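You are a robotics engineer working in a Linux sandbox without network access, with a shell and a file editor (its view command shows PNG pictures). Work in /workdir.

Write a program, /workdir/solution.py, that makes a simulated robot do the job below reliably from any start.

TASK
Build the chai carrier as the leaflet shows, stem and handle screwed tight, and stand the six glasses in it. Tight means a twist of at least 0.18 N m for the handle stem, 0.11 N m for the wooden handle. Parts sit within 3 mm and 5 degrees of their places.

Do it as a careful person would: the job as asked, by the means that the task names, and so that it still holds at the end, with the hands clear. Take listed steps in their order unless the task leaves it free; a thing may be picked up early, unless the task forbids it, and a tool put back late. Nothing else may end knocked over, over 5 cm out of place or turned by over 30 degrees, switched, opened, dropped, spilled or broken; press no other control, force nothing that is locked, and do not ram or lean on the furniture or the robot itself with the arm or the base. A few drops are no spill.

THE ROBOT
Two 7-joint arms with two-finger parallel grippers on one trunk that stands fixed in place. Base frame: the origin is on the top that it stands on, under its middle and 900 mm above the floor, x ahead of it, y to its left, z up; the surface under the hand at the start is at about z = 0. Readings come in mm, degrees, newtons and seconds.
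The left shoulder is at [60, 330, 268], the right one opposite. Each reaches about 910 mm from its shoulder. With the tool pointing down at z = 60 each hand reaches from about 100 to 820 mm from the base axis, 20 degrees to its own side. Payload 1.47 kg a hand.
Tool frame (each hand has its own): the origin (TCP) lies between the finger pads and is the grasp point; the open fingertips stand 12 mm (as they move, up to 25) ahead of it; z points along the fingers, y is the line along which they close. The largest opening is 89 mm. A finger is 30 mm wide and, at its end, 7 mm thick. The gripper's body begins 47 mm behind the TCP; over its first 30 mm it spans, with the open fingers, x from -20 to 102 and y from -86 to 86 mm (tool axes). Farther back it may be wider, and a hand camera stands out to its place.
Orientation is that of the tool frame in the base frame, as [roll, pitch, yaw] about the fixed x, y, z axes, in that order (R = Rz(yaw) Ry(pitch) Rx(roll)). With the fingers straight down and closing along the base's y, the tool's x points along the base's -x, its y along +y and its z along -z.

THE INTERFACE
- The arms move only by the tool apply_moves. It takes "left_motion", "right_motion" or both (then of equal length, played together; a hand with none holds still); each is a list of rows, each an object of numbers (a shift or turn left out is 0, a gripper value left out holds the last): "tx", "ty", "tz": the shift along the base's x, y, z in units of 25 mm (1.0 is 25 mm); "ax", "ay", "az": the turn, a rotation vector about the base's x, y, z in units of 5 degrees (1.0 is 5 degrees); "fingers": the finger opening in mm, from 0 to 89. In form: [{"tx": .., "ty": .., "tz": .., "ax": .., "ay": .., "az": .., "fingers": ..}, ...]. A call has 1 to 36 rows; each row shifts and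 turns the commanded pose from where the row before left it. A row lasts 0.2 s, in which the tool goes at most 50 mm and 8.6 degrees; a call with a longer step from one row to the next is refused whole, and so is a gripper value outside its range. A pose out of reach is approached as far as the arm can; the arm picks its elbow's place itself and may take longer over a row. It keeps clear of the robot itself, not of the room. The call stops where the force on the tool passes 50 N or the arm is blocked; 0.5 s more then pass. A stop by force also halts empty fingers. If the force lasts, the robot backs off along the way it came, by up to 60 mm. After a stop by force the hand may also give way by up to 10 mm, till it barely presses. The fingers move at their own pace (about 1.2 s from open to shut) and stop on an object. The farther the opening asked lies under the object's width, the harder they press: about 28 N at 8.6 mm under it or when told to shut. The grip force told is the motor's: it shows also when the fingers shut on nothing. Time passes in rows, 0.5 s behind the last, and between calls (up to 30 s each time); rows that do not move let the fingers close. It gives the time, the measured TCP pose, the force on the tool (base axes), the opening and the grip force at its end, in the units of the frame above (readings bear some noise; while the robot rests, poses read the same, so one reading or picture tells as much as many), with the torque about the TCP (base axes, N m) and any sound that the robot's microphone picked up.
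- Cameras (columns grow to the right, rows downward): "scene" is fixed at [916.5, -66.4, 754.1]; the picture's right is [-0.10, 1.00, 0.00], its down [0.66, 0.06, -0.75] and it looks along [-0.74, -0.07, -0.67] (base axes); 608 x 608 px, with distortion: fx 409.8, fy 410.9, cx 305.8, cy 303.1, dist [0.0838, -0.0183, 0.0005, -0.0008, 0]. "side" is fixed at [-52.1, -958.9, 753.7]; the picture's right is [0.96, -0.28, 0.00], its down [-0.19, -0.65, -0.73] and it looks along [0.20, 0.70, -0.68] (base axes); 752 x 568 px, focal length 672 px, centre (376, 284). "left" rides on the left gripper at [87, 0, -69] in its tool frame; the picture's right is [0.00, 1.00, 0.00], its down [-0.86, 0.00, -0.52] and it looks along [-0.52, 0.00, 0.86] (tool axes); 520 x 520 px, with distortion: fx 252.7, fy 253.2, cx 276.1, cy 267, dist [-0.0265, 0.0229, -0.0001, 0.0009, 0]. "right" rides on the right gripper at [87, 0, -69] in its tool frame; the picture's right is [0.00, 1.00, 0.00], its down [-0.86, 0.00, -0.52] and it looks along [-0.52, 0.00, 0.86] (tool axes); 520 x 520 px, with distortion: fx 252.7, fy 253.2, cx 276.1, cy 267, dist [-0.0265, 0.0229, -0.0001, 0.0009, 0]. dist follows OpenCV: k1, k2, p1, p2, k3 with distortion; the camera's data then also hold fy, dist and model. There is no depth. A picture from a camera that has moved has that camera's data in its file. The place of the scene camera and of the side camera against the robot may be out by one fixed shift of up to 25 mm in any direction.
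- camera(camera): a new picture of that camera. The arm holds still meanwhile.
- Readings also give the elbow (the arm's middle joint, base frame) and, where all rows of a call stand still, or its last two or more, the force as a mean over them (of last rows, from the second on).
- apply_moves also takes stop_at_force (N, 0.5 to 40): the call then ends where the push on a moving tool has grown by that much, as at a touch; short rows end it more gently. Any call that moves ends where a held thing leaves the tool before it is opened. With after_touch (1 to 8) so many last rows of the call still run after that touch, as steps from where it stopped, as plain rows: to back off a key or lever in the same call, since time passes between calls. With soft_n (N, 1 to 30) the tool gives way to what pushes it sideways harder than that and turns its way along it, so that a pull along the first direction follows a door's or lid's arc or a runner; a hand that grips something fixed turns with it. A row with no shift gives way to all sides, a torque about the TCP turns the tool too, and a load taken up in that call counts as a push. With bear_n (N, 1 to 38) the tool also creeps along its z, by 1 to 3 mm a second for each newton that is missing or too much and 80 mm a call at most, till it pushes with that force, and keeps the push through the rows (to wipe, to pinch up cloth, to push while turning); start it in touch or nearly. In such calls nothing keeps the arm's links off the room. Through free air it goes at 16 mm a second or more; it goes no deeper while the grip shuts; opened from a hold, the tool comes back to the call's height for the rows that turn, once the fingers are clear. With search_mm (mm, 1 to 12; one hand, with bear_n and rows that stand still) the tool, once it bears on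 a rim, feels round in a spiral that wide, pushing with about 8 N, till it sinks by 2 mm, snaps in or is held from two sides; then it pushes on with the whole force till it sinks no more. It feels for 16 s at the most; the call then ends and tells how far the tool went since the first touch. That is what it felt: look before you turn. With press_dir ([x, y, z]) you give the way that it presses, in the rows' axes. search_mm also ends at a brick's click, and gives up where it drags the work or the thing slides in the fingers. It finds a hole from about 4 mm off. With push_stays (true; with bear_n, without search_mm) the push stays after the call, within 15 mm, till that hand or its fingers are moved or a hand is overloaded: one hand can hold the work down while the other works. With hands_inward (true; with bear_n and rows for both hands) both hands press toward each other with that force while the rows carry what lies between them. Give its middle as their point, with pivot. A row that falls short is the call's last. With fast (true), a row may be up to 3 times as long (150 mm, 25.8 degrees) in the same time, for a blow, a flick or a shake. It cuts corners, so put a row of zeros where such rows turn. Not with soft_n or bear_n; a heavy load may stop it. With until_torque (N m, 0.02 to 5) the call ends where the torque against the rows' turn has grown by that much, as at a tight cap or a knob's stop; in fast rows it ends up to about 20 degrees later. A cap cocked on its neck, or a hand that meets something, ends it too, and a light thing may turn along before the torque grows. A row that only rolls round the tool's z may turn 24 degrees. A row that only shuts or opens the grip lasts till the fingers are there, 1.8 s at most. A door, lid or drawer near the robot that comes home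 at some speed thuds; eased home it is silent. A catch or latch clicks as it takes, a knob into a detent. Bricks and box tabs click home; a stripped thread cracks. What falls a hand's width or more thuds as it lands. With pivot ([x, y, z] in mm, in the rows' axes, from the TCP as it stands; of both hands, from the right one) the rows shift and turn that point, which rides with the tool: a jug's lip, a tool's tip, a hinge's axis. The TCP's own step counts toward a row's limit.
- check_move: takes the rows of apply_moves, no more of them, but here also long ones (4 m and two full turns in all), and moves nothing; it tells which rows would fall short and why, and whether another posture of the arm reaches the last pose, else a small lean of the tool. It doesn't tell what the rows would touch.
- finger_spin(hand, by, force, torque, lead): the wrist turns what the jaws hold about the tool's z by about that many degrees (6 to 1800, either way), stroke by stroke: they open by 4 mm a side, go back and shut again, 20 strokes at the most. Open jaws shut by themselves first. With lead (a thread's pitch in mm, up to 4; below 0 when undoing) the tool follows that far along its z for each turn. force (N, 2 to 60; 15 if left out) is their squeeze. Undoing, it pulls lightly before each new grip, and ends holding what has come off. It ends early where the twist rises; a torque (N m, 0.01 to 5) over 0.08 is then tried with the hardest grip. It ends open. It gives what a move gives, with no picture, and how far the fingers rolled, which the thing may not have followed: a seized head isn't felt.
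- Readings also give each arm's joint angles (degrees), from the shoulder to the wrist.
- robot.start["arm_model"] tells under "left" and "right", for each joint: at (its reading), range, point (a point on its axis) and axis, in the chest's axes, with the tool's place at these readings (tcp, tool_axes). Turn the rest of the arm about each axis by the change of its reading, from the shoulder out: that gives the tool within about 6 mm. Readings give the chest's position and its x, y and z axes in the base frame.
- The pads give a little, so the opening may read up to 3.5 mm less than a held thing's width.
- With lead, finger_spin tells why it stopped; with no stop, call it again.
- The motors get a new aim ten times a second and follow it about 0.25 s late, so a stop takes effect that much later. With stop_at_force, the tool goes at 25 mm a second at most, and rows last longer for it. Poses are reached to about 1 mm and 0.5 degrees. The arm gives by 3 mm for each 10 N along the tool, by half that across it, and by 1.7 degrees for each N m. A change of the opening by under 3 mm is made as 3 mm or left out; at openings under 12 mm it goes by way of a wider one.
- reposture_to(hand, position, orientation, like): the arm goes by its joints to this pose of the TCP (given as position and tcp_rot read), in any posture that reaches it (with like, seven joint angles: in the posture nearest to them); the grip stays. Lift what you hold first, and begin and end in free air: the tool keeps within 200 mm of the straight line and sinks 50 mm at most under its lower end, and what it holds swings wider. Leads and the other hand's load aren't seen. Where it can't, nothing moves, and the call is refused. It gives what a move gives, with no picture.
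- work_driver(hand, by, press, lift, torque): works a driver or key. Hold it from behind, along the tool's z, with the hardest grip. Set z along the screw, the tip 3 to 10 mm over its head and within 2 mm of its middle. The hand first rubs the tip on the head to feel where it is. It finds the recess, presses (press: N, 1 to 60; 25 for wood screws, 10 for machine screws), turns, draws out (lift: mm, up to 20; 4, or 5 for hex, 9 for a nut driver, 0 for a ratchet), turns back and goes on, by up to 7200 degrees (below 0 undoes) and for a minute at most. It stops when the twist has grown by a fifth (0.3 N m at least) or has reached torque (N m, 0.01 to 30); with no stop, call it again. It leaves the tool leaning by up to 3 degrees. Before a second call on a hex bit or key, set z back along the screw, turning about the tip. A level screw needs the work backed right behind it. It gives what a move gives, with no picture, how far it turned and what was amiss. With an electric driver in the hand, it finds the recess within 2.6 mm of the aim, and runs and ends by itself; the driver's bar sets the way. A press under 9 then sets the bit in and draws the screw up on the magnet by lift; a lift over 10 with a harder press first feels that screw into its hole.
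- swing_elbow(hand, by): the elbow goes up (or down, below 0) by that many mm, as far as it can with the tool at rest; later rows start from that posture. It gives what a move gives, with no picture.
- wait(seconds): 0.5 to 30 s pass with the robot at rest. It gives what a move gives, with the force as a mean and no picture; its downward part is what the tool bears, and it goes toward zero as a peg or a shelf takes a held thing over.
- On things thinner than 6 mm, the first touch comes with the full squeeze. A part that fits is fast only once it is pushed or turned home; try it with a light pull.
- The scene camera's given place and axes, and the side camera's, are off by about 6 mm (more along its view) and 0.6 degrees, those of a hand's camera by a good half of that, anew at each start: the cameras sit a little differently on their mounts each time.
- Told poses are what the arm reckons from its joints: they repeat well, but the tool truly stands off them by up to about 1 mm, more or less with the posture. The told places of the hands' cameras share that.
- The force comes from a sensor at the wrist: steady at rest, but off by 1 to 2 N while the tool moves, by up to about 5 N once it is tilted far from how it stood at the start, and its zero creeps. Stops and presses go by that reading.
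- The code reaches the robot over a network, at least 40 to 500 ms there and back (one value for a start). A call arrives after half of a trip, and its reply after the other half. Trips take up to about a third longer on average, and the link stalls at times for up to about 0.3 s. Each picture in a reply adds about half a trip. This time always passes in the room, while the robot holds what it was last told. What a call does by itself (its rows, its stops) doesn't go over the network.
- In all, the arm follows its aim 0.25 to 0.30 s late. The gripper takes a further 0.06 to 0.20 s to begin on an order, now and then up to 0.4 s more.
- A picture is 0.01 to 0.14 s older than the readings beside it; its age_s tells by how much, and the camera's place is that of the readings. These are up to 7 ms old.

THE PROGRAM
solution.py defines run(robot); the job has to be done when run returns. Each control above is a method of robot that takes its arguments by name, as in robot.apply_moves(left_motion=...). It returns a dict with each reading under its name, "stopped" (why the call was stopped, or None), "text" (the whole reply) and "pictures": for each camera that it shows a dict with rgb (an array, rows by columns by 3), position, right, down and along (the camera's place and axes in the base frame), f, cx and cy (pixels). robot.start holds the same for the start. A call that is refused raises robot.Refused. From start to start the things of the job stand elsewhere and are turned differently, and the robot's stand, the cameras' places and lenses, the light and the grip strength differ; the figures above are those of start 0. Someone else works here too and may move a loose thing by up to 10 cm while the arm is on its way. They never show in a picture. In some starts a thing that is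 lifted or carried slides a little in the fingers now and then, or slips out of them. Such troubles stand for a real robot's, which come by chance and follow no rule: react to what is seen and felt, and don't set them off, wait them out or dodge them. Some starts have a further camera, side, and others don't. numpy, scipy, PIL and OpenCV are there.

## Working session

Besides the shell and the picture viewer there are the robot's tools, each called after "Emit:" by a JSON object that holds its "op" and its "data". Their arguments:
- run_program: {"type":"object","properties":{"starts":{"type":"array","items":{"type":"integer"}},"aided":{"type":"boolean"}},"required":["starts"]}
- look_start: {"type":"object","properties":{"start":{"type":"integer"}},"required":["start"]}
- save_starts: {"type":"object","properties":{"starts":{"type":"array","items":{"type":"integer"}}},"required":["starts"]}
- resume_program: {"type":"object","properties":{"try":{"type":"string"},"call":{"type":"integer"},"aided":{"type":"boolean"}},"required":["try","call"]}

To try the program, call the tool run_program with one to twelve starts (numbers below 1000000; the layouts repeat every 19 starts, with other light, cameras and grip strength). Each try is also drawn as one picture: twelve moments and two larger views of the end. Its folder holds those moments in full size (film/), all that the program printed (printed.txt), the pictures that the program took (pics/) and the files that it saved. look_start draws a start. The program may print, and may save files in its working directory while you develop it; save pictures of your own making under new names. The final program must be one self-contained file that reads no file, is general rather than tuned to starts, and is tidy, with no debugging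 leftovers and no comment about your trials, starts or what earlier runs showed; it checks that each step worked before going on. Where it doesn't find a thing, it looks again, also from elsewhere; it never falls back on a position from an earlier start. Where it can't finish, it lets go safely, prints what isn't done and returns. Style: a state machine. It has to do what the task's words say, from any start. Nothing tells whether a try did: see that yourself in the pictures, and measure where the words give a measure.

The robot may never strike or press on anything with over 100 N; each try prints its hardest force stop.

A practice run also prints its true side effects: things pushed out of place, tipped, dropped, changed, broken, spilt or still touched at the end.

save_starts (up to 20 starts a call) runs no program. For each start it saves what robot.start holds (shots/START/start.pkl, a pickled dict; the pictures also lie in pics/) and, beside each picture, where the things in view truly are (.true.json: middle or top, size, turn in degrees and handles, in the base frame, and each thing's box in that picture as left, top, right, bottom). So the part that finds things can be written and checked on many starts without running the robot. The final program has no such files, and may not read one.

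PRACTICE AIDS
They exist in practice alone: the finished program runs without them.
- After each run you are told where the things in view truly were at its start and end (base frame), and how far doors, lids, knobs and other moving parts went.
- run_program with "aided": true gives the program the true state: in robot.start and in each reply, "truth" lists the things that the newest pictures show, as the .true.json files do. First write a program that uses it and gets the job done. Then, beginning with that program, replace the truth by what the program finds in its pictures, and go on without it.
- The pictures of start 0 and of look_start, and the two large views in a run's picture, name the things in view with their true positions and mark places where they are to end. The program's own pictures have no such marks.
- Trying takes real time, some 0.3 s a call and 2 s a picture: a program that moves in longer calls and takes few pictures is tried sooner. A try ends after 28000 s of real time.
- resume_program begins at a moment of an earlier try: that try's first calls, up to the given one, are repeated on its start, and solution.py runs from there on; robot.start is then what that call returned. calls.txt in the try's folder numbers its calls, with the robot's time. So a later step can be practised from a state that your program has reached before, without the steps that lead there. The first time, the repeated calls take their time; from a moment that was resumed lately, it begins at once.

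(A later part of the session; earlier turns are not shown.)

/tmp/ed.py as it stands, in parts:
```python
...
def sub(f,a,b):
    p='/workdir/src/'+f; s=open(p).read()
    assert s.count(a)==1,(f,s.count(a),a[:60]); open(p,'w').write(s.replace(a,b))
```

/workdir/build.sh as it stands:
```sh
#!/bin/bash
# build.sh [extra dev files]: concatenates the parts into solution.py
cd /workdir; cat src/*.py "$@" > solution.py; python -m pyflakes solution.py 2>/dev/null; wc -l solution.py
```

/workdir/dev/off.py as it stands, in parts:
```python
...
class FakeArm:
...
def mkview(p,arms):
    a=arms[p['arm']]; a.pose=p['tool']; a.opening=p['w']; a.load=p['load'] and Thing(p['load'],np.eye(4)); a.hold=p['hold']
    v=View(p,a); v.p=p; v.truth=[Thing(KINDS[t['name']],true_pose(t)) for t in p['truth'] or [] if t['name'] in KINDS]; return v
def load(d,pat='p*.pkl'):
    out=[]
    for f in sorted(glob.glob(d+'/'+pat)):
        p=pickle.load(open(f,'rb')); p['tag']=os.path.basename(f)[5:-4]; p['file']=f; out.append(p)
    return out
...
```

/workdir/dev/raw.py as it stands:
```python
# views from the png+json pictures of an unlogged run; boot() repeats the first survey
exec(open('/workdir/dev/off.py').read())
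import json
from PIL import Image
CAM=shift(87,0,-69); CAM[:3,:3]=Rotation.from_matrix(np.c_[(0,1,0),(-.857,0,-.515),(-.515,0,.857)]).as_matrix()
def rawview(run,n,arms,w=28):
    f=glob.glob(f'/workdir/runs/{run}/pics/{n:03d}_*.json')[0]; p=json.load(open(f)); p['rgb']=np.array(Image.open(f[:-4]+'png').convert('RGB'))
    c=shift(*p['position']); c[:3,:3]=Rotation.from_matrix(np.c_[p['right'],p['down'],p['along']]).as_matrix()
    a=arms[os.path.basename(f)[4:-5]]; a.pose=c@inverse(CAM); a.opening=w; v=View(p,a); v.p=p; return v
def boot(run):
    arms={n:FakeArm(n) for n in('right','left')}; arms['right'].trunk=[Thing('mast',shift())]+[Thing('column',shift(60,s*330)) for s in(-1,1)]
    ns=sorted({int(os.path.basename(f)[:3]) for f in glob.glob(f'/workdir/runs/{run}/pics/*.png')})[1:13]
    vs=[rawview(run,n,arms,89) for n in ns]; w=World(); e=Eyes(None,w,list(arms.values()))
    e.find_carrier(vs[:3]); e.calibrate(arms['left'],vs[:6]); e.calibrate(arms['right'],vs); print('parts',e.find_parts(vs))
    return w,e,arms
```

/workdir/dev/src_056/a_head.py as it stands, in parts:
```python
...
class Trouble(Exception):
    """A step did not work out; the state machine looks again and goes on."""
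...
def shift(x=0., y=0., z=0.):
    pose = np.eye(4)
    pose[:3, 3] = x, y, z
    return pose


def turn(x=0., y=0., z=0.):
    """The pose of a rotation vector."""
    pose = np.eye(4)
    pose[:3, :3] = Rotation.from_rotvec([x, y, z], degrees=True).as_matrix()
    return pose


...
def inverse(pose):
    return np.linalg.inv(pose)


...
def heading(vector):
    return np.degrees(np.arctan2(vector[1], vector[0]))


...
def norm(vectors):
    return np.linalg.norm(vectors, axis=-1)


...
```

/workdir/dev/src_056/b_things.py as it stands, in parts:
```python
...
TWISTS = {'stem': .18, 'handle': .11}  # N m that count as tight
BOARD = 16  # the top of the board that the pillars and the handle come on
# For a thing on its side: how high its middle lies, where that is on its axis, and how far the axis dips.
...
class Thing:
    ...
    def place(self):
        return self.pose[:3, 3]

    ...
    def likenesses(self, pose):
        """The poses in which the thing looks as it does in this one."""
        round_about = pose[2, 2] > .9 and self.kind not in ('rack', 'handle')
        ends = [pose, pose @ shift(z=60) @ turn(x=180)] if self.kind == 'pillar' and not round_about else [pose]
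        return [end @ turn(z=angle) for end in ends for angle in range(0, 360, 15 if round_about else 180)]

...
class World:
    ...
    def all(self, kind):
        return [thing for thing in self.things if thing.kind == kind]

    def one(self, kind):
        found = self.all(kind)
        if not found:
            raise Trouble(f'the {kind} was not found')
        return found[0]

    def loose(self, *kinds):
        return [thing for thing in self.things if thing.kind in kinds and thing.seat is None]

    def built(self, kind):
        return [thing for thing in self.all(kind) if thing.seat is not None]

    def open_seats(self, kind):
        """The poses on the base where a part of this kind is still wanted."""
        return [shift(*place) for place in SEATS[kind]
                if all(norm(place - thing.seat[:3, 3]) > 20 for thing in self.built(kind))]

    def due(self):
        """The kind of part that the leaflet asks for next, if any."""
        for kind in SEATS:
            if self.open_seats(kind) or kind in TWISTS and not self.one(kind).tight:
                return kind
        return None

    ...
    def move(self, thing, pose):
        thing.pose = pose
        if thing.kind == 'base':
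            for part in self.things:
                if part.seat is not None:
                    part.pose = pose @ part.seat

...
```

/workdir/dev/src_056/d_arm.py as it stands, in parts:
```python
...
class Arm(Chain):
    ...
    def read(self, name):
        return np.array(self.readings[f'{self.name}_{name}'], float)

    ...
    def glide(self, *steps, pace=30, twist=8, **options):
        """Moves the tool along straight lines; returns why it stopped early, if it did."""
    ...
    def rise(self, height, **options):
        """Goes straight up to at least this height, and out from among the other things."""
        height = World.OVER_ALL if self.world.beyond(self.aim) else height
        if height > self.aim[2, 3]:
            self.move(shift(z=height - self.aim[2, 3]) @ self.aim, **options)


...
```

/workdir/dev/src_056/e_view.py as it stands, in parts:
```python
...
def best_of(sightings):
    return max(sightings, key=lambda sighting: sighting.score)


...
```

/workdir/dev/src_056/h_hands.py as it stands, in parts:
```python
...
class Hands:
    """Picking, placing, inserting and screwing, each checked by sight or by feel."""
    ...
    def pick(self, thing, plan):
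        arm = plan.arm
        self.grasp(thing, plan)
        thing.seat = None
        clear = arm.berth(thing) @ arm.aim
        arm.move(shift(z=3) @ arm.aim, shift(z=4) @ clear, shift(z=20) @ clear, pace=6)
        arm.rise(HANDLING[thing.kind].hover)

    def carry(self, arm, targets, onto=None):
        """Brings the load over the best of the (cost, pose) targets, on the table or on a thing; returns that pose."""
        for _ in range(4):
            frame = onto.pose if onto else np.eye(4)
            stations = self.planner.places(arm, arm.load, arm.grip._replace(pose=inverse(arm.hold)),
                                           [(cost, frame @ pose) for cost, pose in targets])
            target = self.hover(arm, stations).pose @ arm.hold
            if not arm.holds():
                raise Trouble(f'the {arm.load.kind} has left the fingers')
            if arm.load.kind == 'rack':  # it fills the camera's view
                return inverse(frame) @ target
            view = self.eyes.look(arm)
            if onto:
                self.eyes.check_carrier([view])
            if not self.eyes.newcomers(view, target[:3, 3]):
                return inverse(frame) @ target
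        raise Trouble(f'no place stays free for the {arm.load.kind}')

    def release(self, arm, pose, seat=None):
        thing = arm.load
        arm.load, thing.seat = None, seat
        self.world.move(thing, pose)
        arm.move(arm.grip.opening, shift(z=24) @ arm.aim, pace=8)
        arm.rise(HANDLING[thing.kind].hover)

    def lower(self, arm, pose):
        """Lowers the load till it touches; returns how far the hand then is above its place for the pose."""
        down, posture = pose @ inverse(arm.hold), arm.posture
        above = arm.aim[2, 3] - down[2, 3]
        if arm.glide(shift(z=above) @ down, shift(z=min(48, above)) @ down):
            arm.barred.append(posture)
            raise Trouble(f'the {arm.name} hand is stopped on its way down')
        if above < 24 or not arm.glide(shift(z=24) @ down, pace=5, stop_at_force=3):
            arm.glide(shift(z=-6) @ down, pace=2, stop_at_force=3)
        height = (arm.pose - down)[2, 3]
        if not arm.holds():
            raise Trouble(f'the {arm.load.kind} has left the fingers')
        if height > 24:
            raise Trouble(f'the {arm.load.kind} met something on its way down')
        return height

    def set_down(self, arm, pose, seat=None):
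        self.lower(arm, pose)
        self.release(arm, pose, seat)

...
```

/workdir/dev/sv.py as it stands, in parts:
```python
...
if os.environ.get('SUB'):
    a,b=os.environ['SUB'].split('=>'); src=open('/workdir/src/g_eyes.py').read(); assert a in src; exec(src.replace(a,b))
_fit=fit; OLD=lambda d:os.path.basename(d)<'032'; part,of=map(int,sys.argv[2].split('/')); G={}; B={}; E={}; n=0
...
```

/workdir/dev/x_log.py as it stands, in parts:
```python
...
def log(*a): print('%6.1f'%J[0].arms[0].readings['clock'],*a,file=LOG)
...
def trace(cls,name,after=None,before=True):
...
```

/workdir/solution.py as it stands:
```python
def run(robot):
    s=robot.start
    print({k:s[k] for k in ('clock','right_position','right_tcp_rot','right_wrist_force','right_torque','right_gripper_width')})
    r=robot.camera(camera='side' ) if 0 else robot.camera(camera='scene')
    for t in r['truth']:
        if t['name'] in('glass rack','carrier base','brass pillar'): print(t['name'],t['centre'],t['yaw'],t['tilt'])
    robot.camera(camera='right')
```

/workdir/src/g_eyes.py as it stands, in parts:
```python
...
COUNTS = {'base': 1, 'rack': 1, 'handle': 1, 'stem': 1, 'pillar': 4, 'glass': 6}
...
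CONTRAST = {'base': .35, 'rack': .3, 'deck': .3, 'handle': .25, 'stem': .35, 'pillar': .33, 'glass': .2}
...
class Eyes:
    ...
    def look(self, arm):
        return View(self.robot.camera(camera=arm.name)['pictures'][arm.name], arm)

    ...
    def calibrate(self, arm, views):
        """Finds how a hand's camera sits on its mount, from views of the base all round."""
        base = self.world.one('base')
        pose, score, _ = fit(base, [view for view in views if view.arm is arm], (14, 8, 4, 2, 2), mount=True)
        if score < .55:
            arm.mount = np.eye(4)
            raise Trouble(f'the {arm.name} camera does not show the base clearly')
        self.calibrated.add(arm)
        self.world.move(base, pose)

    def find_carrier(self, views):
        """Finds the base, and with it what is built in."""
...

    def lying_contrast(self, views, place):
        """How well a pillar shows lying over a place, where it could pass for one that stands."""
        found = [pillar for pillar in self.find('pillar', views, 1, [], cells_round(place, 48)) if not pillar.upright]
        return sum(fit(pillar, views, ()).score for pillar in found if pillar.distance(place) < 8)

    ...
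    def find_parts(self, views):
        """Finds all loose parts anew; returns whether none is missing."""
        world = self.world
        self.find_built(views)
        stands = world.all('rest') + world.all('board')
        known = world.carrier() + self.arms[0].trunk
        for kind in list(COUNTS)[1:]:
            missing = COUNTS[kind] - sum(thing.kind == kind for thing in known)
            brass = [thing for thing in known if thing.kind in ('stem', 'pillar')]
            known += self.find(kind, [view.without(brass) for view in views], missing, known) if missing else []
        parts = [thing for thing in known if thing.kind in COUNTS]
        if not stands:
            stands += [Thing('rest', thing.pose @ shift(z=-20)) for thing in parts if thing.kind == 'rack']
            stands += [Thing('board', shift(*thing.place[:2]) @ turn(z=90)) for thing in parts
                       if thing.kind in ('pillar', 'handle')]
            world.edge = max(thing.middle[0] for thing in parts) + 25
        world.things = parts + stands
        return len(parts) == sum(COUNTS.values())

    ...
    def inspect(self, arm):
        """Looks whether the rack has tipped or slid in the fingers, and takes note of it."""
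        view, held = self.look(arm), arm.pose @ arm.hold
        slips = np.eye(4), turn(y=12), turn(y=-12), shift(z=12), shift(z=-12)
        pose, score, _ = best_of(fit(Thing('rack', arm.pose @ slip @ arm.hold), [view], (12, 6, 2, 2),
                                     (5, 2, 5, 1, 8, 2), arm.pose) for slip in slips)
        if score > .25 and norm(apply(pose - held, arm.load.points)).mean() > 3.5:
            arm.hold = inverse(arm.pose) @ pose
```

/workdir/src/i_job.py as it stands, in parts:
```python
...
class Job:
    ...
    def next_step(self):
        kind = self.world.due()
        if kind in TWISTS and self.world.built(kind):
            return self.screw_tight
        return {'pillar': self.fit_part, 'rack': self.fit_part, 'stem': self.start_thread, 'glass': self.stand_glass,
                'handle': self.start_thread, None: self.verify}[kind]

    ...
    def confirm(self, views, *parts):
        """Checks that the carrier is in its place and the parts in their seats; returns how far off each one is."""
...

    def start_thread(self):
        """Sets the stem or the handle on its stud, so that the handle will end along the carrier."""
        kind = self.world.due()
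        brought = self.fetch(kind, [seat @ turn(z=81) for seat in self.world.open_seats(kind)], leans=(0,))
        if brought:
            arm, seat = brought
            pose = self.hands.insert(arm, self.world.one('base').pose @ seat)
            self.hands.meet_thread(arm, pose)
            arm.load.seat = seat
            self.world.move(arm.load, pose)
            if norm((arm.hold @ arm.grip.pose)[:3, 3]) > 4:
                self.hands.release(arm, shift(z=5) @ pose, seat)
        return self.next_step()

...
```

View /tmp/m.png

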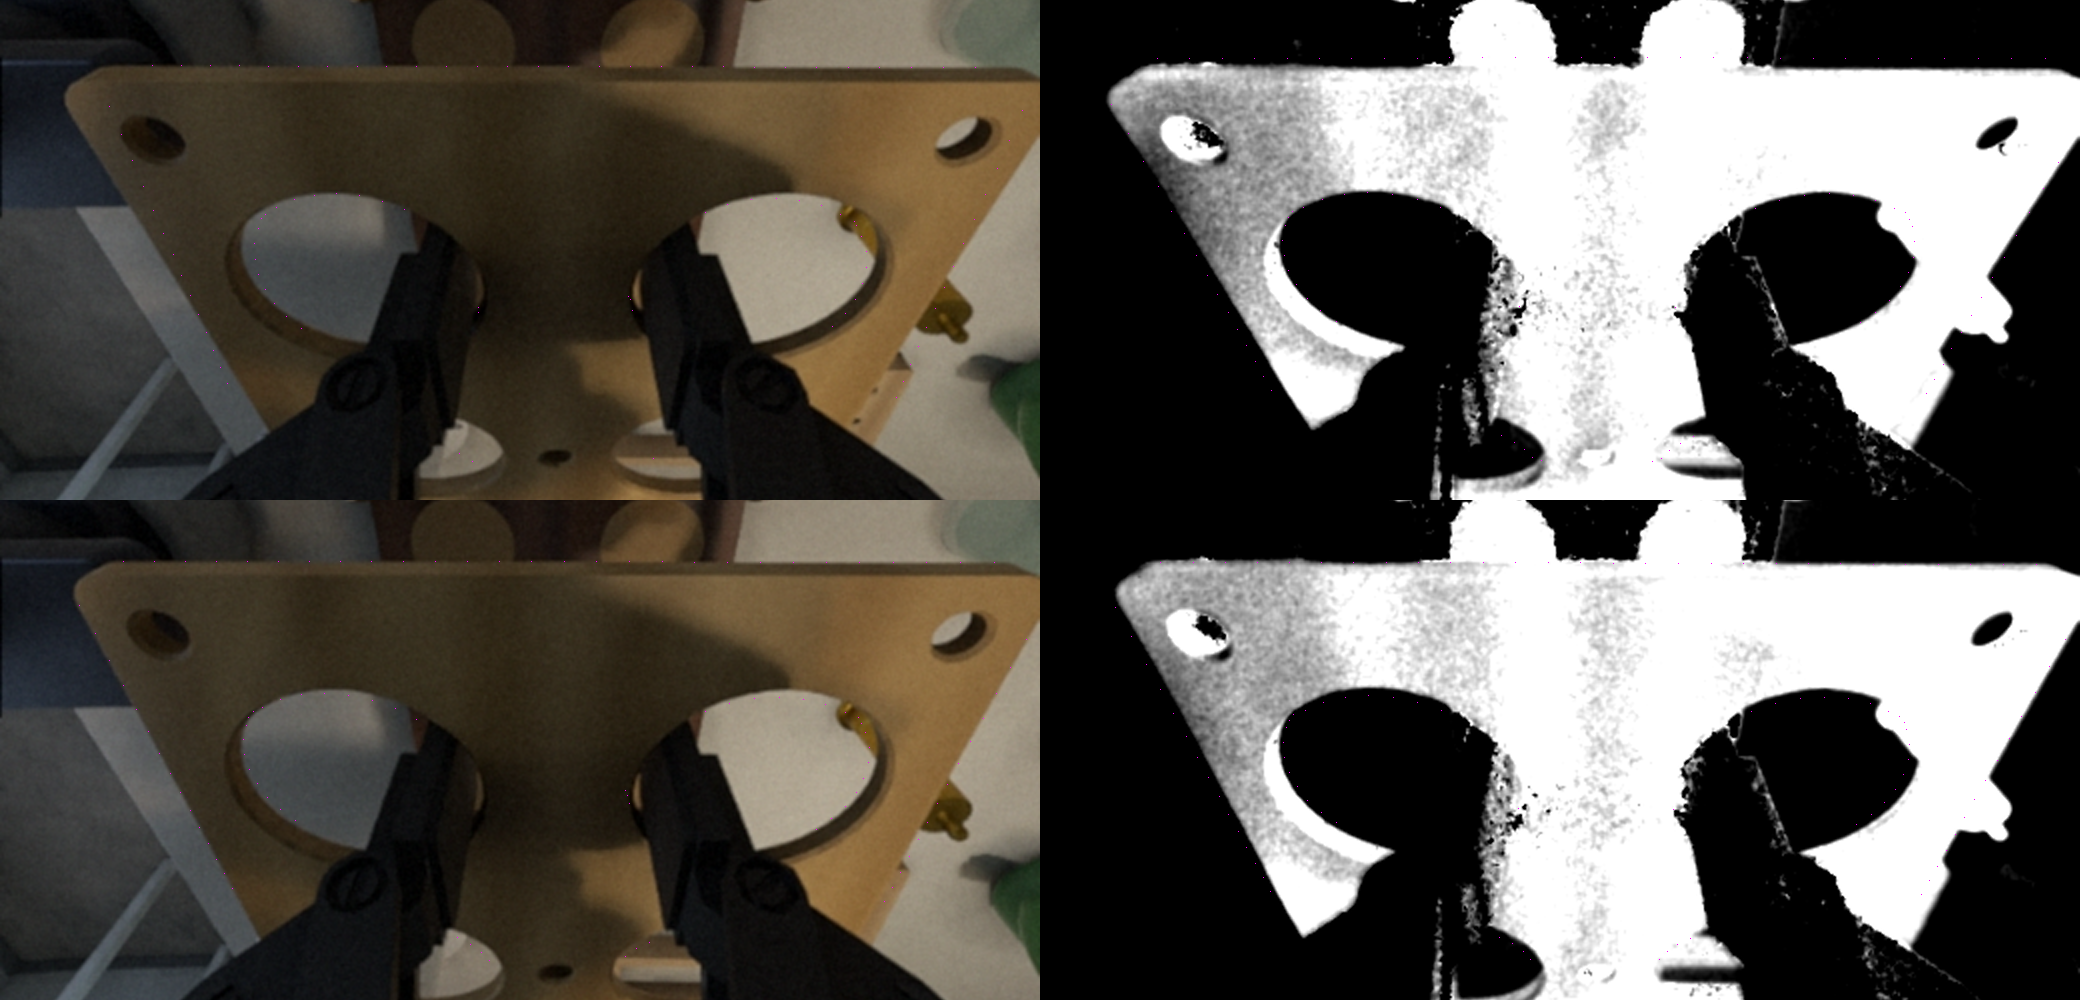

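```bash
cd /workdir && export OMP_NUM_THREADS=1 && cp -r src dev/src_066 && cat /tmp/ed.py && python - <<'E'
exec(open('/tmp/ed.py').read())
sub('g_eyes.py','''        pose, score, _ = best_of(fit(Thing('rack', arm.pose @ slip @ arm.hold), [view], (12, 6, 2, 2),
                                     (5, 2, 5, 1, 8, 2), arm.pose) for slip in slips)
''','''        sightings = [fit(Thing('rack', arm.pose @ slip @ arm.hold), [view], (12, 6, 2, 2), (5, 2, 5, 1, 8, 2), arm.pose)
                     for slip in slips]
        # It is likelier to have sagged than to have risen.
        pose, score, _ = max(sightings, key=lambda found: found.score - .07 * ((found.pose - held)[2, 3] > 2))
''')
E
cat > /tmp/insp3.py <<'E'
exec(open('/workdir/dev/raw.py').read())
bad=n=0
for f in sorted(glob.glob('/workdir/runs/*/p*_inspect.pkl')):
    p=pickle.load(open(f,'rb'))
    if p['load']!='rack' or 'mount' not in p: continue
    arms={n:FakeArm(n) for n in('right','left')}; a=arms[p['arm']]; a.mount=p['mount']
    v=mkview(p,arms); e=Eyes(None,None,None); e.look=lambda arm:v; e.inspect(a)
    t=[t for t in p['truth'] or [] if t['name']=='glass rack']
    if not t: continue
    th=Thing('rack',a.pose@a.hold); d=(t[0]['centre']-th.middle)@a.pose[:3,:3]; tl=np.degrees(np.arccos(min(1,th.pose[2,2]))); n+=1
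    if norm(d)>2.5 or abs(tl-t[0]['tilt'])>1.8: print(f[14:],d,'tilt est %.1f'%tl,t[0]['tilt'])
print(n)
E
python /tmp/insp3.py; cat src/f_plan.py
```

```text
import sys
def sub(f,a,b):
    p='/workdir/src/'+f; s=open(p).read()
    assert s.count(a)==1,(f,s.count(a),a[:60]); open(p,'w').write(s.replace(a,b))
026_start96/p029_inspect.pkl [-1.5 -2.3 -0.9] tilt est 0.2 14
026_start96/p030_inspect.pkl [-3.7 -2.2 -8.6] tilt est 0.3 10
026_start96/p031_inspect.pkl [-2.  -2.  -6.2] tilt est 0.2 9
108
# ---------------------------------------------------------------- choosing grips and places

# For each kind: height of the grip on its axis, width there, opening to come with, TCP height to carry at.
Handling = namedtuple('Handling', 'height width opening hover')
HANDLING = {
    'base': Handling(70, 8, 30, 200),
    'rack': Handling(14, 42, 60, 170),
    'pillar': Handling(49, 14, 28, 180),
    'stem': Handling(72, 24, 42, 200),
    'handle': Handling(31, 24, 44, 230),
    'glass': Handling(77, 58, 69, 235),
}
Grip = namedtuple('Grip', 'cost pose width opening')
Grip.__doc__ = "The tool's pose in the frame of the thing that it holds."
Plan = namedtuple('Plan', 'cost arm grip picks targets places')
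LEANS = 0, 15, -15, 30, -30, 45
# Further grips on a toppled thing: height on its axis, width there, play of the fingers, leans, cost.
FLANKS = {'pillar': [(30, 14, 8, (90, 120), 30), (21, 14, 8, (90, 120), 35)],
          'stem': [(31, 17, 14, (90, 75, 105, 60, 120), 0), (18, 17, 10, (90, 120), 35)],
          'glass': [(42, 52, 8, (90, 75, 115), 30), (14, 46, 8, (90, 115, 135), 35)],
          'handle': [(18.5, 80, 9, (30, 150), 0), (23.5, 80, 9, (60, 90), 5), (9, 80, 9, (120,), 50)]}


def grips(thing, leans):
    """The ways to hold the thing as it stands or lies now, cheapest first."""
    height, width, opening, _ = HANDLING[thing.kind]
    if thing.kind == 'rack':  # it is held by the web between two of its holes
        back = max(height, fingertip(width) + 2 - thing.place[2]) - 3
        return [Grip(12 * (x != 0) + 3 * abs(lean), shift(x, 0, 3) @ tool(0, lean) @ shift(z=-back), width, opening)
                for lean in ((0, 10, -10, 20, -20) if thing.place[2] > 10 else (0,)) for x in (0, -78, 78)]
    bar = thing.kind == 'handle'  # it is held across its bar while it stands, else from end to end
    if thing.upright:
        return [Grip(abs(lean), shift(z=height) @ tool(90 * bar, lean), width, opening) for lean in leans]
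    # A thing that lies is taken aslant near its top to be stood up, or anyhow to be laid down elsewhere.
    choices = [(height - (16 if thing.kind == 'pillar' else 4), width, 14, lean, .5 * max(0, abs(lean) - 45))
               for lean in (-45, -30, -60, 60, 75, -75, 90, -90, 110, -110, -125) if not bar]
    choices += [(height, width, play, side * lean, cost + abs(lean - leans[0]) / 2)
                for height, width, play, leans, cost in FLANKS[thing.kind] for lean in leans for side in (-1, 1)]
    found = []
    for height, width, play, lean, cost in choices:
        sin, cos = np.sin(np.radians(abs(lean))), np.cos(np.radians(lean))
        back = max(0, fingertip(width) + (15.5 * abs(cos) + 2.5 - LYING[thing.kind][0]) / sin)
        found.append(Grip(cost, shift(z=height - 14 * cos) @ tool(0, lean) @ shift(z=-back), width, width + play))
    return sorted(found, key=lambda grip: grip.cost)


class Planner:
    def __init__(self, world, arms):
        self.world, self.arms, self.random = world, arms, np.random.default_rng(0)

    def stations(self, arm, thing, grip, poses, costs=0):
        """Stations for the tool poses, with the thing in this grip."""
        beneath = {'rack': self.world.all('rest'), 'handle': self.world.built('stem')}.get(thing.kind, [])
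        bulk = arm.bulk(grip.opening, thing, inverse(grip.pose))
        return arm.stations(poses, costs, bulk, [thing] + beneath, HANDLING[thing.kind].hover) if poses else []

    def picks(self, arm, thing, grip):
        poses = [pose @ grip.pose for pose in thing.likenesses(thing.pose)]
        return self.stations(arm, thing, grip, [pose for pose in poses if pose[2, 2] < -.4])

    def places(self, arm, thing, grip, targets):
        """Stations that put the thing, held so, at one of the (cost, pose) targets."""
        return self.stations(arm, thing, grip, [pose @ grip.pose for _, pose in targets],
                             np.array([cost for cost, _ in targets]))

    def plan(self, thing, targets, leans=LEANS):
        """The cheapest arm and grip that take the thing from where it is to a target, if any does."""
        best = None
        for grip in grips(thing, leans):
            if best and best.cost < grip.cost + 30:
                break
            for arm in self.arms:
                picks = self.picks(arm, thing, grip)
                places = picks and self.places(arm, thing, grip, targets)
                cost = places and grip.cost + picks[0].cost + places[0].cost + 24 / len(places)
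                if places and (not best or cost < best.cost):
                    best = Plan(cost, arm, grip, picks, targets, places)
        return best

    def hindrance(self, thing, planning, *arguments):
        """The loose thing that most keeps a way of planning from a plan, and the zones to take it out of."""
        things = self.world.things
        movable = [other for other in self.world.loose('glass', 'stem') if other is not thing]
        self.world.things = [other for other in things if other not in movable]
        plan = movable and planning(thing, *arguments)
        self.world.things = things
        if not plan:
            return None
        poses, balls = np.array([plan.picks[0].pose, plan.places[0].pose]), hand_balls(plan.grip.opening)
        worst = min(movable, key=lambda other: (other.distance(apply(poses, balls[:, :3])) - balls[:, 3]).min())
        return worst, [Thing('zone', shift(*(pose @ shift(z=-back))[:2, 3])) for pose in poses for back in (0, 130)]

    def spots(self, thing, avoid=(), count=8):
        """Free (cost, place) spots on the table, well apart, the handiest for both arms first."""
        x, y = np.meshgrid(np.arange(110, self.world.edge - 30, 15), np.arange(-450, 451, 15))
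        grid = np.c_[x.ravel(), y.ravel(), np.full(x.size, 12.)]
        others = [other for other in self.world.things if other is not thing] + self.arms[0].trunk + list(avoid)
        gaps = np.min([other.distance(grid + other.place[2] * UP) for other in others], 0)
        gaps -= {'glass': 29, 'stem': 25}.get(thing.kind, 40)
        costs = 800 / np.clip(gaps, 1, 70) + 30 * (norm(grid - thing.place) < 60) + 3 * self.random.random(len(grid))
        for arm in self.arms:
            reach = norm((grid - arm.shoulder)[:, :2])
            costs += .5 * np.maximum(0, 240 - reach) + .15 * np.maximum(0, reach - 540)
        found = []
        for index in np.argsort(costs):
            if gaps[index] > 20 and len(found) < count and all(norm(grid[index] - place) > 60 for _, place in found):
                found.append((costs[index], grid[index] * (1, 1, 0)))
        return found

    def standing_spots(self, thing, avoid=()):
        return [(cost, shift(*place) @ turn(z=angle))
                for cost, place in self.spots(thing, avoid) for angle in range(0, 360, 30)]

    def lying_spots(self, thing, avoid=()):
        return [(cost, lying(thing.kind, place, direction))
                for cost, place in self.spots(thing, avoid) for direction in range(0, 360, 30)]

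    def relay(self, thing, avoid):
        """A plan to move a thing elsewhere: upright if one grip does that, else lying so that the next one does."""
        plan = thing.kind != 'pillar' and self.plan(thing, self.standing_spots(thing, avoid))
        if thing.upright or plan and plan.cost < 85:
            return plan
        grip = grips(thing, ())[0]
        laid = [(cost, pose @ turn(z=180)) for cost, pose in self.lying_spots(thing, avoid)]
        laid = [(station.cost, pose) for arm in self.arms for station in self.places(arm, thing, grip, laid)[:15]
                for pose in thing.likenesses(station.pose @ inverse(grip.pose))]
        return self.plan(thing, laid) or plan

    def roll(self, thing):
        """The arm and stations that put closed fingertips on a toppled thing, and its way into the open."""
        bar = thing.kind == 'handle'

        def crowding(way):
            points = apply(thing.pose, thing.points) + (48 if bar else 25) * way
            gaps = [other.distance(points) for other in self.world.things if other is not thing]
            gaps += [part.distance(points) - 40 for part in self.arms[0].trunk] + [self.world.edge + 10 - points[:, 0]]
            return np.exp(-np.array(gaps) / 25).sum() * self.random.uniform(1, 1.3)

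        way = min(circle(12) if bar else np.outer((1, -1), thing.pose[:3, 1]), key=crowding)
        plumb = thing.middle + np.outer(range(40), UP)
        top = plumb[thing.distance(plumb) < 0][-1]
        hands = [(lean + abs(skew) / 2, turn(*lean * np.cross(UP, way)) @ tool(heading(way) + flip + skew))
                 for lean in (0, 20, 35) for flip in (0, 180) for skew in (0, -25, 25)]
        costs, poses = zip(*[(cost + 2 * lead, shift(*top + lead * way) @ hand @ shift(z=-fingertip(0)))
                             for lead in (-11, -4, 2, 6) for cost, hand in hands])
        plans = [(arm, arm.stations(poses, np.array(costs), arm.bulk(0), [thing], 180)) for arm in self.arms]
        plans = sorted((plan for plan in plans if plan[1]), key=lambda plan: plan[1][0].cost)
        if not plans:
            raise Trouble(f'no finger reaches the {thing.kind}')
        return *plans[0], way

    def uncover(self):
        """A plan to shift the rack along its rest, if a pillar lies by it or may have rolled under it."""
        world = self.world
        if not (world.loose('rack') and world.all('rest')):
            return None
        rack, rest = world.one('rack'), world.one('rest')
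        causes = [pillar for pillar in world.loose('pillar') if rack.distance(pillar.middle) < 30]
        causes += world.all('board') * (len(world.all('pillar')) < len(CORNERS))
        others = [thing for thing in world.things if thing not in (rack, rest, *causes)] + self.arms[0].trunk
        targets = []
        for y in range(-120, 121, 10) if causes else ():
            moved = Thing('rack', rack.pose @ shift(y=y))
            gain = norm(moved.place - causes[0].place) - norm(rack.place - causes[0].place)
            gap = min(other.distance(apply(moved.pose, rims(rack.pieces[0], 150))).min() for other in others)
            if gain > 15 and gap > 10 and norm((moved.place - rest.place)[:2]) < 65:
                targets.append((-gain, moved.pose))
        return self.plan(rack, targets)

    def site(self):
        """Where the base should stand for the build, and the loose things that are in its way there."""
        base, right = self.world.one('base'), self.arms[0]
        steps = np.arange(-240, 241, 12)
        moves = np.array(np.meshgrid(steps, steps, np.arange(-90, 91, 10))).reshape(3, -1).T

        def poses(moves):
            stack = np.tile(base.pose, (len(moves), 1, 1))
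            stack[:, :3, :3] = Rotation.from_euler('z', moves[:, 2:], degrees=True).as_matrix() @ base.pose[:3, :3]
            stack[:, :2, 3] += moves[:, :2]
            return stack

        stack = poses(moves)
        corners, centres = apply(stack, CORNERS)[..., :2], stack[:, :2, 3]
        seats = np.concatenate([corners, apply(stack, PADS)[..., :2]], 1)
        nearest = np.repeat((130, 208, 145), (4, 2, 4))  # to a shoulder: the corners, the middle pads, the outer pads
        spare = np.min([norm(seats - arm.shoulder[:2]) - nearest for arm in self.arms], (0, 2))
        good = (spare > 0) & (norm(corners - right.shoulder[:2]).max(1) < 600)
        good &= (norm(corners).min(1) > 105) & (norm(centres) > 190) & (centres[:, 0] < self.world.edge - 85)
        good &= (corners[..., 0].min(1) > 40) & (corners[..., 0].max(1) < self.world.edge)
        costs = norm(moves * (1, 1, 2)) + (60 + 3 * np.maximum(0, 15 - spare)) * moves.any(1)
        moves, costs = moves[good], costs[good]
        loose = self.world.loose('glass', 'stem')
        fixed = self.world.loose('rack', 'rest', 'board') + right.trunk
        blocked = np.zeros((len(loose + fixed), len(moves)), bool)
        for row, thing in enumerate(loose + fixed):
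            points = apply(thing.pose, thing.points)
            points = np.c_[points[:, :2], np.full(len(points), 8.)][points[:, 2] < 40]
            margin = min(12, base.distance(points).min() - .5)
            for share in (.2, .4, .6, .8, 1):
                local = abs(apply(inverse(poses(moves * share)), points))
                blocked[row] |= box_distance(local[..., 0] - 130, local[..., 1] - 84).min(1) < margin
        costs = costs + 150 * blocked[:len(loose)].sum(0) + 1e6 * blocked[len(loose):].any(0)
        if not len(costs) or costs.min() > 1e6:
            return base.pose, []
        best = costs.argmin()
        return poses(moves[best:best + 1])[0], [thing for thing, hit in zip(loose, blocked[:, best]) if hit]
```

```bash
cd /workdir && export OMP_NUM_THREADS=1 && python - <<'E'
exec(open('/tmp/ed.py').read())
sub('g_eyes.py','''        if score < .55:
''','''        if score < CONTRAST['base']:
''')
sub('g_eyes.py','''    def lying_contrast(self''','''    def perched(self, views):
        """The rack if it lies on the pillars without being seated, as a list of one or none."""
        over = self.world.one('base').pose @ shift(z=62)
        pose, score, seen = best_of(fit(Thing('rack', over @ turn(y=tilt)), views, (14, 8, 4, 2, 2),
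                                        (20, 20, 8, 4, 6, 10)) for tilt in (0, 10, -10))
        return [Thing('rack', pose)] * bool(score > CONTRAST['rack'] and seen > .6 and pose[2, 3] > PERCH)

    def lying_contrast(self''')
sub('g_eyes.py','''        for kind in list(COUNTS)[1:]:
''','''        if world.built('pillar') and not world.built('rack'):
            known += self.perched(views)
        for kind in list(COUNTS)[1:]:
''')
sub('b_things.py','''BOARD = 16 ''','''PERCH = 40  # a loose rack that lies higher than this is on the pillars
BOARD = 16 ''')
sub('i_job.py','''        kind = self.world.due()
        if kind in TWISTS and self.world.built(kind):
''','''        kind = self.world.due()
        if any(rack.place[2] > PERCH for rack in self.world.loose('rack')):
            return self.take_rack_back
        if kind in TWISTS and self.world.built(kind):
''')
sub('i_job.py','''    def start_thread(self):
''','''    def take_rack_back(self):
        """Lifts a rack that lies askew on the pillars back onto its rest, to begin with it anew."""
        rack = self.world.one('rack')
        targets = [(0, pose) for pose in rack.likenesses(self.world.one('rest').pose @ shift(z=20))]
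        plan = self.planner.plan(rack, targets)
        if not plan:
            raise Trouble('no grip lifts the rack off the pillars')
        self.hands.pick(rack, plan)
        self.hands.set_down(plan.arm, self.hands.carry(plan.arm, targets))
        return self.survey

    def start_thread(self):
''')
E
cat > /tmp/per.py <<'E'
exec(open('/workdir/dev/raw.py').read())
run='066_start441'
w,e,arms=boot(run); base=w.one('base'); print(base.place,heading(base.pose[:,0]))
w.move(base,shift(199,-84)@turn(z=heading(base.pose[:,0])))
for p,seat in zip(w.all('pillar'),w.open_seats('pillar')): p.seat=seat
w.move(base,base.pose)
ns=sorted({int(os.path.basename(f)[:3]) for f in glob.glob(f'/workdir/runs/{run}/pics/*.png')}); ns=[n for n in ns if n>245]; print(ns[:30])
vs=[rawview(run,n,arms,60) for n in ns[:6]]
for k in 3,6: e.find_carrier(vs[:k]); print(base.place,heading(base.pose[:,0]))
t=time.time(); print(e.find_parts(vs),time.time()-t)
for t in w.things: print(t.kind,t.middle,t.seat is not None,t.pose[:3,2].round(2).tolist(),round(heading(t.pose[:,0])))
r=w.one('rack'); print(fit(r,vs,())[1:])
E
python /tmp/per.py
```

```text
parts True
[199.3 -84.9   0. ] 88.81936247684683
[254, 258, 261, 267, 270, 273, 279, 283, 286, 293, 296, 300, 304, 306, 308, 313, 317, 321, 326, 329, 332, 338, 342, 345, 352, 355, 359, 362, 364, 366]
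[199. -84.   0.] 88.81936247684685
[199. -84.   0.] 88.81936247684685
True 4.13716983795166
base [199. -84.  39.] False [0.0, 0.0, 1.0] 89
pillar [ 268.6 -203.5   36. ] True [0.0, 0.0, 1.0] 89
pillar [ 124.6 -200.5   36. ] True [0.0, 0.0, 1.0] 89
pillar [273.4  32.5  36. ] True [0.0, 0.0, 1.0] 89
pillar [129.4  35.5  36. ] True [0.0, 0.0, 1.0] 89
rack [199.5 -83.8  63.4] False [0.03, -0.03, 1.0] 88
handle [ 427.4 -452.7   32. ] False [0.0, 0.0, 1.0] 90
stem [ 380.9 -119.6   45. ] False [0.0, 0.0, 1.0] -14
glass [421.5 259.4  42.5] False [0.0, 0.0, 1.0] -15
glass [408.1  -0.2  42.5] False [0.0, 0.0, 1.0] 10
glass [248.  210.1  42.5] False [0.0, 0.0, 1.0] 5
glass [149.3 236.3  42.5] False [0.0, 0.0, 1.0] -6
glass [288.8  99.1  42.5] False [0.0, 0.0, 1.0] -16
glass [193.6 102.9  42.5] False [0.0, 0.0, 1.0] -8
rest [ 245.  -407.6   10. ] False [0.0, 0.0, 1.0] 88
board [ 429.3 -451.4    8. ] False [0.0, 0.0, 1.0] 90
board [ 429.8 -399.1    8. ] False [0.0, 0.0, 1.0] 90
board [ 429.6 -318.7    8. ] False [0.0, 0.0, 1.0] 90
board [ 429.6 -278.7    8. ] False [0.0, 0.0, 1.0] 90
board [ 429.8 -358.9    8. ] False [0.0, 0.0, 1.0] 90
(np.float64(0.48196346832661996), np.float64(1.0))
```

```bash
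cd /workdir && export OMP_NUM_THREADS=1 && cat >> /tmp/per.py <<'E'
w,e,arms=boot(run); base=w.one('base')
for p,seat in zip(w.all('pillar'),w.open_seats('pillar')): p.seat=seat
w.move(base,shift(199,-84)@turn(z=heading(base.pose[:,0])))
pickle.dump(dict(things=[(t.kind,t.pose,t.seat) for t in w.things],edge=w.edge,mounts={n:a.mount for n,a in arms.items()}),open('/workdir/dev/st441.pkl','wb'))
E
python /tmp/per.py >/dev/null; cat > dev/x_res.py <<'E'
def run(robot):
    st=pickle.load(open('/workdir/shots/0/start.pkl','rb')) if 'arm_model' not in robot.start else {}
    for k in('arm_model','chest position'):
        if k not in robot.start: robot.start[k]=st[k]
    j=J[0]=Job(robot); s=pickle.load(open('/workdir/dev/st441.pkl','rb')); w=j.world; w.edge=s['edge']
    for k,pose,seat in s['things']:
        t=Thing(k,pose); t.seat=seat; w.things.append(t)
    for a in j.arms: a.mount=s['mounts'][a.name]; j.eyes.calibrated.add(a)
    j.stand_glass=lambda: None
    for a in j.arms: a.rise(240)
    j.run(); print(j.troubles)
E
./build.sh dev/x_log.py dev/x_res.py; cat dev/x_odd.py
```

```text
1932 solution.py
_fp=Eyes.find_parts
def _f(s,views):
    r=_fp(s,views); T={}
    for f in range(N[0]-len(views),N[0]):
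        try:
            for t in pickle.load(open(f'p{f:03d}_sweep.pkl','rb'))['truth'] or []:
                if t['name'] in KINDS: T[t['name'],tuple(t['centre'])]=t
        except OSError: pass
    for t in T.values():
        k=KINDS[t['name']]; m=[x for x in s.world.all(k)]; d=min([norm(x.middle-t['centre']) for x in m]+[999])
        if d>4.5 or 4<t['tilt']<83 or t['tilt']>93 or k in('handle','rack') and t['tilt']>3: log('  ODD',k,t['centre'],'yaw',t['yaw'],'tilt',t['tilt'],'miss %.0f'%d,'pic',N[0]-1)
    return r
Eyes.find_parts=_f
```

Emit:
{"op": "resume_program", "data": {"try": "066_start441", "call": 212, "aided": true}}

```text
start 441: the program ran to its end; ended at 624 s after 158 calls; force stops 0; side effects: none; picture: runs/070_start441/film.png
truly, at the start (base frame, mm): carrier base middle [200.0, -84.0, 39.0], turned 89.0 degrees; glass rack middle [246.0, -407.0, 23.0], turned -92.0 degrees; brass pillar middle [429.0, -280.0, 36.0], turned 90.0 degrees; brass pillar middle [429.0, -320.0, 36.0], turned 90.0 degrees; brass pillar middle [429.0, -360.0, 36.0], turned 90.0 degrees; brass pillar middle [429.0, -400.0, 36.0], turned 90.0 degrees; chai glass middle [150.0, 235.0, 43.0], turned -39.0 degrees; chai glass middle [194.0, 102.0, 43.0], turned 174.0 degrees; chai glass middle [289.0, 99.0, 43.0], turned -74.0 degrees; chai glass middle [408.0, -1.0, 43.0], turned 105.0 degrees; chai glass middle [422.0, 258.0, 43.0], turned 98.0 degrees; chai glass middle [248.0, 209.0, 43.0], turned 36.0 degrees; handle stem middle [393.0, -100.0, 13.0], turned 68.0 degrees; wooden handle middle [429.0, -452.0, 32.0], turned 0.0 degrees; leaflet middle [604.0, 50.0, 133.0], turned -89.0 degrees; parts board middle [429.0, -370.0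, 12.0], turned -90.0 degrees
truly, at the end (base frame, mm): carrier base middle [199.0, -86.0, 39.0], turned 89.0 degrees; glass rack middle [198.0, -86.0, 59.0], turned 89.0 degrees; brass pillar middle [273.0, 31.0, 36.0], turned 43.0 degrees; brass pillar middle [129.0, 34.0, 36.0], turned -172.0 degrees; brass pillar middle [268.0, -205.0, 36.0], turned 173.0 degrees; brass pillar middle [124.0, -202.0, 36.0], turned -104.0 degrees; chai glass middle [150.0, 235.0, 43.0], turned -39.0 degrees; chai glass middle [194.0, 102.0, 43.0], turned 174.0 degrees; chai glass middle [289.0, 99.0, 43.0], turned -74.0 degrees; chai glass middle [408.0, -1.0, 43.0], turned 105.0 degrees; chai glass middle [422.0, 258.0, 43.0], turned 98.0 degrees; chai glass middle [248.0, 209.0, 43.0], turned 36.0 degrees; handle stem middle [199.0, -86.0, 107.0], turned 172.0 degrees; wooden handle middle [428.0, -452.0, 32.0], turned 1.0 degrees; plate rest middle [245.0, -408.0, 10.0], turned -92.0 degrees; parts board middle [427.0, -370.0, 12.0], turned -89.0 degrees
[]
```

```bash
cd /workdir && cut -c1-190 runs/070_start441/log.txt | head -50; cat dev/x_drop.py
```

```text
 336.3 survey
 357.0   follow base[199. -84.  39.] LOST score 0.18 seen 1.00
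 375.8   follow base[199. -84.  39.] LOST score 0.19 seen 1.00
 375.8   parts True base[199. -84.  39.] pillar[ 269. -203.   36.]* pillar[ 125. -200.   36.]* pillar[273.  32.  36.]* pillar[129.  35.  36.]* rack[199. -84.  63.] handle[ 427. -453.   32.] 
 375.8 clear_site
 375.8 grasp rack[199. -84.  63.] plan(62,right,g12)
 385.4   picture 6 grasp
 385.4   follow rack[199. -84.  63.] moved [ 0.3 -1.8] true-est [0.4 1.6 0.7] yaw 88.0 est 88.0 tilt 2 score 0.48 seen 0.73
 391.0   grasped w 42.0 hold [-78.3   0.   13.6] F [-0.6  1.2 -0.3] q [ 62.5  -6.2   3.  152.7   4.3  33.  -26.4]
 406.0   lowered 12.6 SLID [ 0.5 -0.2] F [-0.1 -0.5 -1.3]
 409.4 survey
 425.9   follow base[199. -84.  39.] moved [-0.   0.9] true-est [ 0.  -0.9  0. ] yaw 89.0 est 88.8 tilt 0 score 0.57 seen 1.00
 445.1   follow base[199. -83.  39.] moved [-0.4 -0.9] true-est [ 0.4 -0.   0. ] yaw 89.0 est 88.8 tilt 0 score 0.59 seen 1.00
 445.1   parts True base[199. -84.  39.] pillar[ 268. -204.   36.]* pillar[ 124. -200.   36.]* pillar[273.  32.  36.]* pillar[129.  36.  36.]* rack[ 245. -410.   23.] handle[ 427. -453.   32
 445.1 clear_site
 445.1 fit_part
 458.2   follow base[199. -84.  39.] moved [-0.5 -1.1] true-est [0.9 1.  0. ] yaw 89.0 est 88.7 tilt 0 score 0.66 seen 1.00
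 458.2   shows pillar[ 268. -205.   36.] True score 0.14 [ -8.3 -38.4  -2.7] true-est [0.5 0.6 0. ] yaw 173.0 est 88.7 tilt 0
 458.2   shows pillar[ 124. -201.   36.] True score 0.03 [-10.6  -0.2  -2.7] true-est [1.4 0.4 0. ] yaw -103.0 est 88.7 tilt 0
 458.2   shows pillar[273.  31.  36.] True score 0.08 [-3.2  5.7 -2.7] true-est [1.3 0.6 0. ] yaw 43.0 est 88.7 tilt 0
 458.2   shows pillar[129.  35.  36.] True score 0.11 [ 13.8 -23.6  -2.7] true-est [1.3 0.5 0. ] yaw -172.0 est 88.7 tilt 0
 463.7   picture 16 fetch
 463.7   follow base[198. -85.  39.] moved [ 0.4 -0.4] true-est [0.4 1.4 0. ] yaw 89.0 est 88.8 tilt 0 score 0.68 seen 0.85
 463.7 grasp rack[ 245. -410.   23.] plan(48,right,g12)
 468.7   picture 17 grasp
 468.7   follow rack[ 245. -410.   23.] moved [-0.1  0.2] true-est [1.2 0.6 0. ] yaw -92.0 est 87.7 tilt 0 score 0.68 seen 0.83
 475.1   grasped w 42.0 hold [-77.9   0.   14.5] F [ 0.1 -0.3 -0.1] q [-40.7 -19.1  -0.3 175.   -0.3  23.9  51.7]
 483.2   picture 18 inspect
 483.2   inspect [-77.4  -0.2  27.6] w 42.3 true-est(tool) [ 0.8  0.5 -0.1] tilt 8 est tilt 7.6 
 490.1   lowered -0.6  [0.5 0.2] F [ 0.7  0.  -1.4]
 496.2   inserted off [ 0. -0.] F [-0.3 -0.2 -1.4] T [0.09, -0.04, 0.0]
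 501.1   picture 19 confirm
 501.1   follow deck[199. -85.  31.] moved [0.1 0.2]  score 0.55 seen 0.76
 501.1   shows rack[199. -85.  59.] True score 0.55 [ 0.1 -0.1  0.2] true-est [ 0.3  0.2 -0. ] yaw 89.0 est -91.3 tilt 0
 501.1 start_thread
 501.1 grasp stem[ 381. -120.   45.] plan(10,right,g0)
 505.9   picture 20 grasp
 505.9   follow stem[ 381. -120.   45.] moved [-0.6 -2. ] true-est [0.7 1.6 0. ] yaw 166.0 est 3.6 tilt 0 score 0.66 seen 1.00
 512.5   grasped w 24.8 hold [-0.   0.  71.7] F [-0.2 -0.3 -0.2] q [ 33.    0.    0.  146.3  -0.1  33.8 -15.4]
 517.4   picture 21 carry
 517.4   follow deck[199. -85.  31.] moved [ 0.2 -0.3]  score 0.56 seen 0.77
 524.0   lowered 0.4  [0.  0.4] F [-0.1  0.  -0.3]
 527.5   inserted off [0. 0.] F [ 0.1 -0.1 -1.7] T [0.01, 0.01, 0.0]
 533.8 screw_tight
 621.5   screwed stem turned 1490 yaw 156 -> 106 T [0.08, 0.02, 0.26] z 130.6
# ---- fault injection: lets things fall early in their lift
_pick=Hands.pick; DROPS={}
def _p(s,thing,plan):
    a=plan.arm
    if not DROPS:
        rng=DROPS['rng']=np.random.default_rng(int(abs(a.robot.start['left_position'][0]*977+a.robot.start['left_position'][1]*131+a.robot.start['right_position'][0]*53)))
        DROPS.update(glass=sorted(rng.choice(6,2,replace=False)),handle=[0]*(rng.random()<.6),stem=[0]*(rng.random()<.4),rack=[0]*(rng.random()<.3),pillar=[],n={})
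    rng=DROPS['rng']; k=thing.kind; n=DROPS['n'].get(k,0)
    if thing.upright: DROPS['n'][k]=n+1
    if not thing.upright or n not in DROPS[k]: return _pick(s,thing,plan)
    s.grasp(thing,plan); thing.seat=None; clear=a.berth(thing)@a.aim; h=rng.uniform(35,70)
    a.move(shift(z=3)@a.aim,shift(z=4)@clear,shift(z=20)@clear,pace=6); a.move(shift(z=h-20)@a.aim)
    v=turn(z=rng.uniform(0,360))[:3,0]*{'glass':20,'handle':12,'stem':8,'rack':4,'pillar':6}[k]; p=a.aim[:3,3]; before=a.aim
    a.glide(shift(*p)@turn(*v)@shift(*-p)@a.aim); log('DROP',desc(thing),'h %.0f'%h); a.load=None; a.glide(a.grip.opening); a.glide(shift(z=60)@before)
    raise Trouble('injected drop')
Hands.pick=_p
Job.MOST_TROUBLES=8
def _n(s):
    if s.arms[0].readings['clock']>2400: s.troubles+=['dev time limit']*19
    return _next(s)
Job.next_step=_n
_fp=Eyes.find_parts
def _f(s,views):
    r=_fp(s,views); T={}
    for f in range(N[0]-len(views),N[0]):
        try:
            for t in pickle.load(open(f'p{f:03d}_sweep.pkl','rb'))['truth'] or []:
                if t['name'] in KINDS: T[t['name'],tuple(t['centre'])]=t
        except OSError: pass
    for t in T.values():
        k=KINDS[t['name']]; m=[x for x in s.world.all(k)]; d=min([norm(x.middle-t['centre']) for x in m]+[999])
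        if d>4.5 or 4<t['tilt']<83 or t['tilt']>93 or k in('handle','rack') and t['tilt']>3: log('  ODD',k,t['centre'],'yaw',t['yaw'],'tilt',t['tilt'],'miss %.0f'%d,'pic',N[0]-1)
    return r
Eyes.find_parts=_f
```

```bash
cd /workdir && export OMP_NUM_THREADS=1 && python - <<'E'
exec(open('/tmp/ed.py').read())
sub('h_hands.py','''        if arm.load.kind == 'rack':
            self.eyes.inspect(arm)
        beside''','''        beside''')
sub('h_hands.py','''        down, posture = pose @ inverse(arm.hold), arm.posture
''','''        if arm.load.kind == 'rack':
            self.eyes.inspect(arm)
        down, posture = pose @ inverse(arm.hold), arm.posture
''')
E
cat > dev/x_perch.py <<'E'
# ---- fault injection: the rack is left on the pillars, askew
_ins=Hands.insert; DONE=[]
def _i(s,arm,pose):
    if arm.load.kind!='rack' or DONE: return _ins(s,arm,pose)
    DONE.append(1); rng=np.random.default_rng(int(abs(arm.robot.start['left_position'][0]*977+arm.robot.start['right_position'][0]*53)))
    off=turn(z=rng.uniform(0,360))[:3,0]*rng.uniform(3,10); h=rng.choice([0,0,25]); yaw=rng.uniform(-2.5,2.5)
    p=shift(*off)@shift(z=10)@pose@turn(z=yaw); s.lower(arm,p)
    log('DROP rack off',off,'yaw %.1f'%yaw,'h',h)
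    if h: arm.move(shift(z=h)@arm.aim); arm.load=None; arm.glide(60); raise Trouble('injected drop')
    s.release(arm,pose,inverse(s.world.one('base').pose)@pose); J[0].confirm([s.eyes.look(arm)],s.world.one('rack')); raise Trouble('passed?')
Hands.insert=_i
Job.start_thread=lambda s: log('RESULT rack built')
trace(Job,'take_rack_back')
E
./build.sh dev/x_log.py dev/x_perch.py dev/x_odd.py
```

```text
1947 solution.py
```

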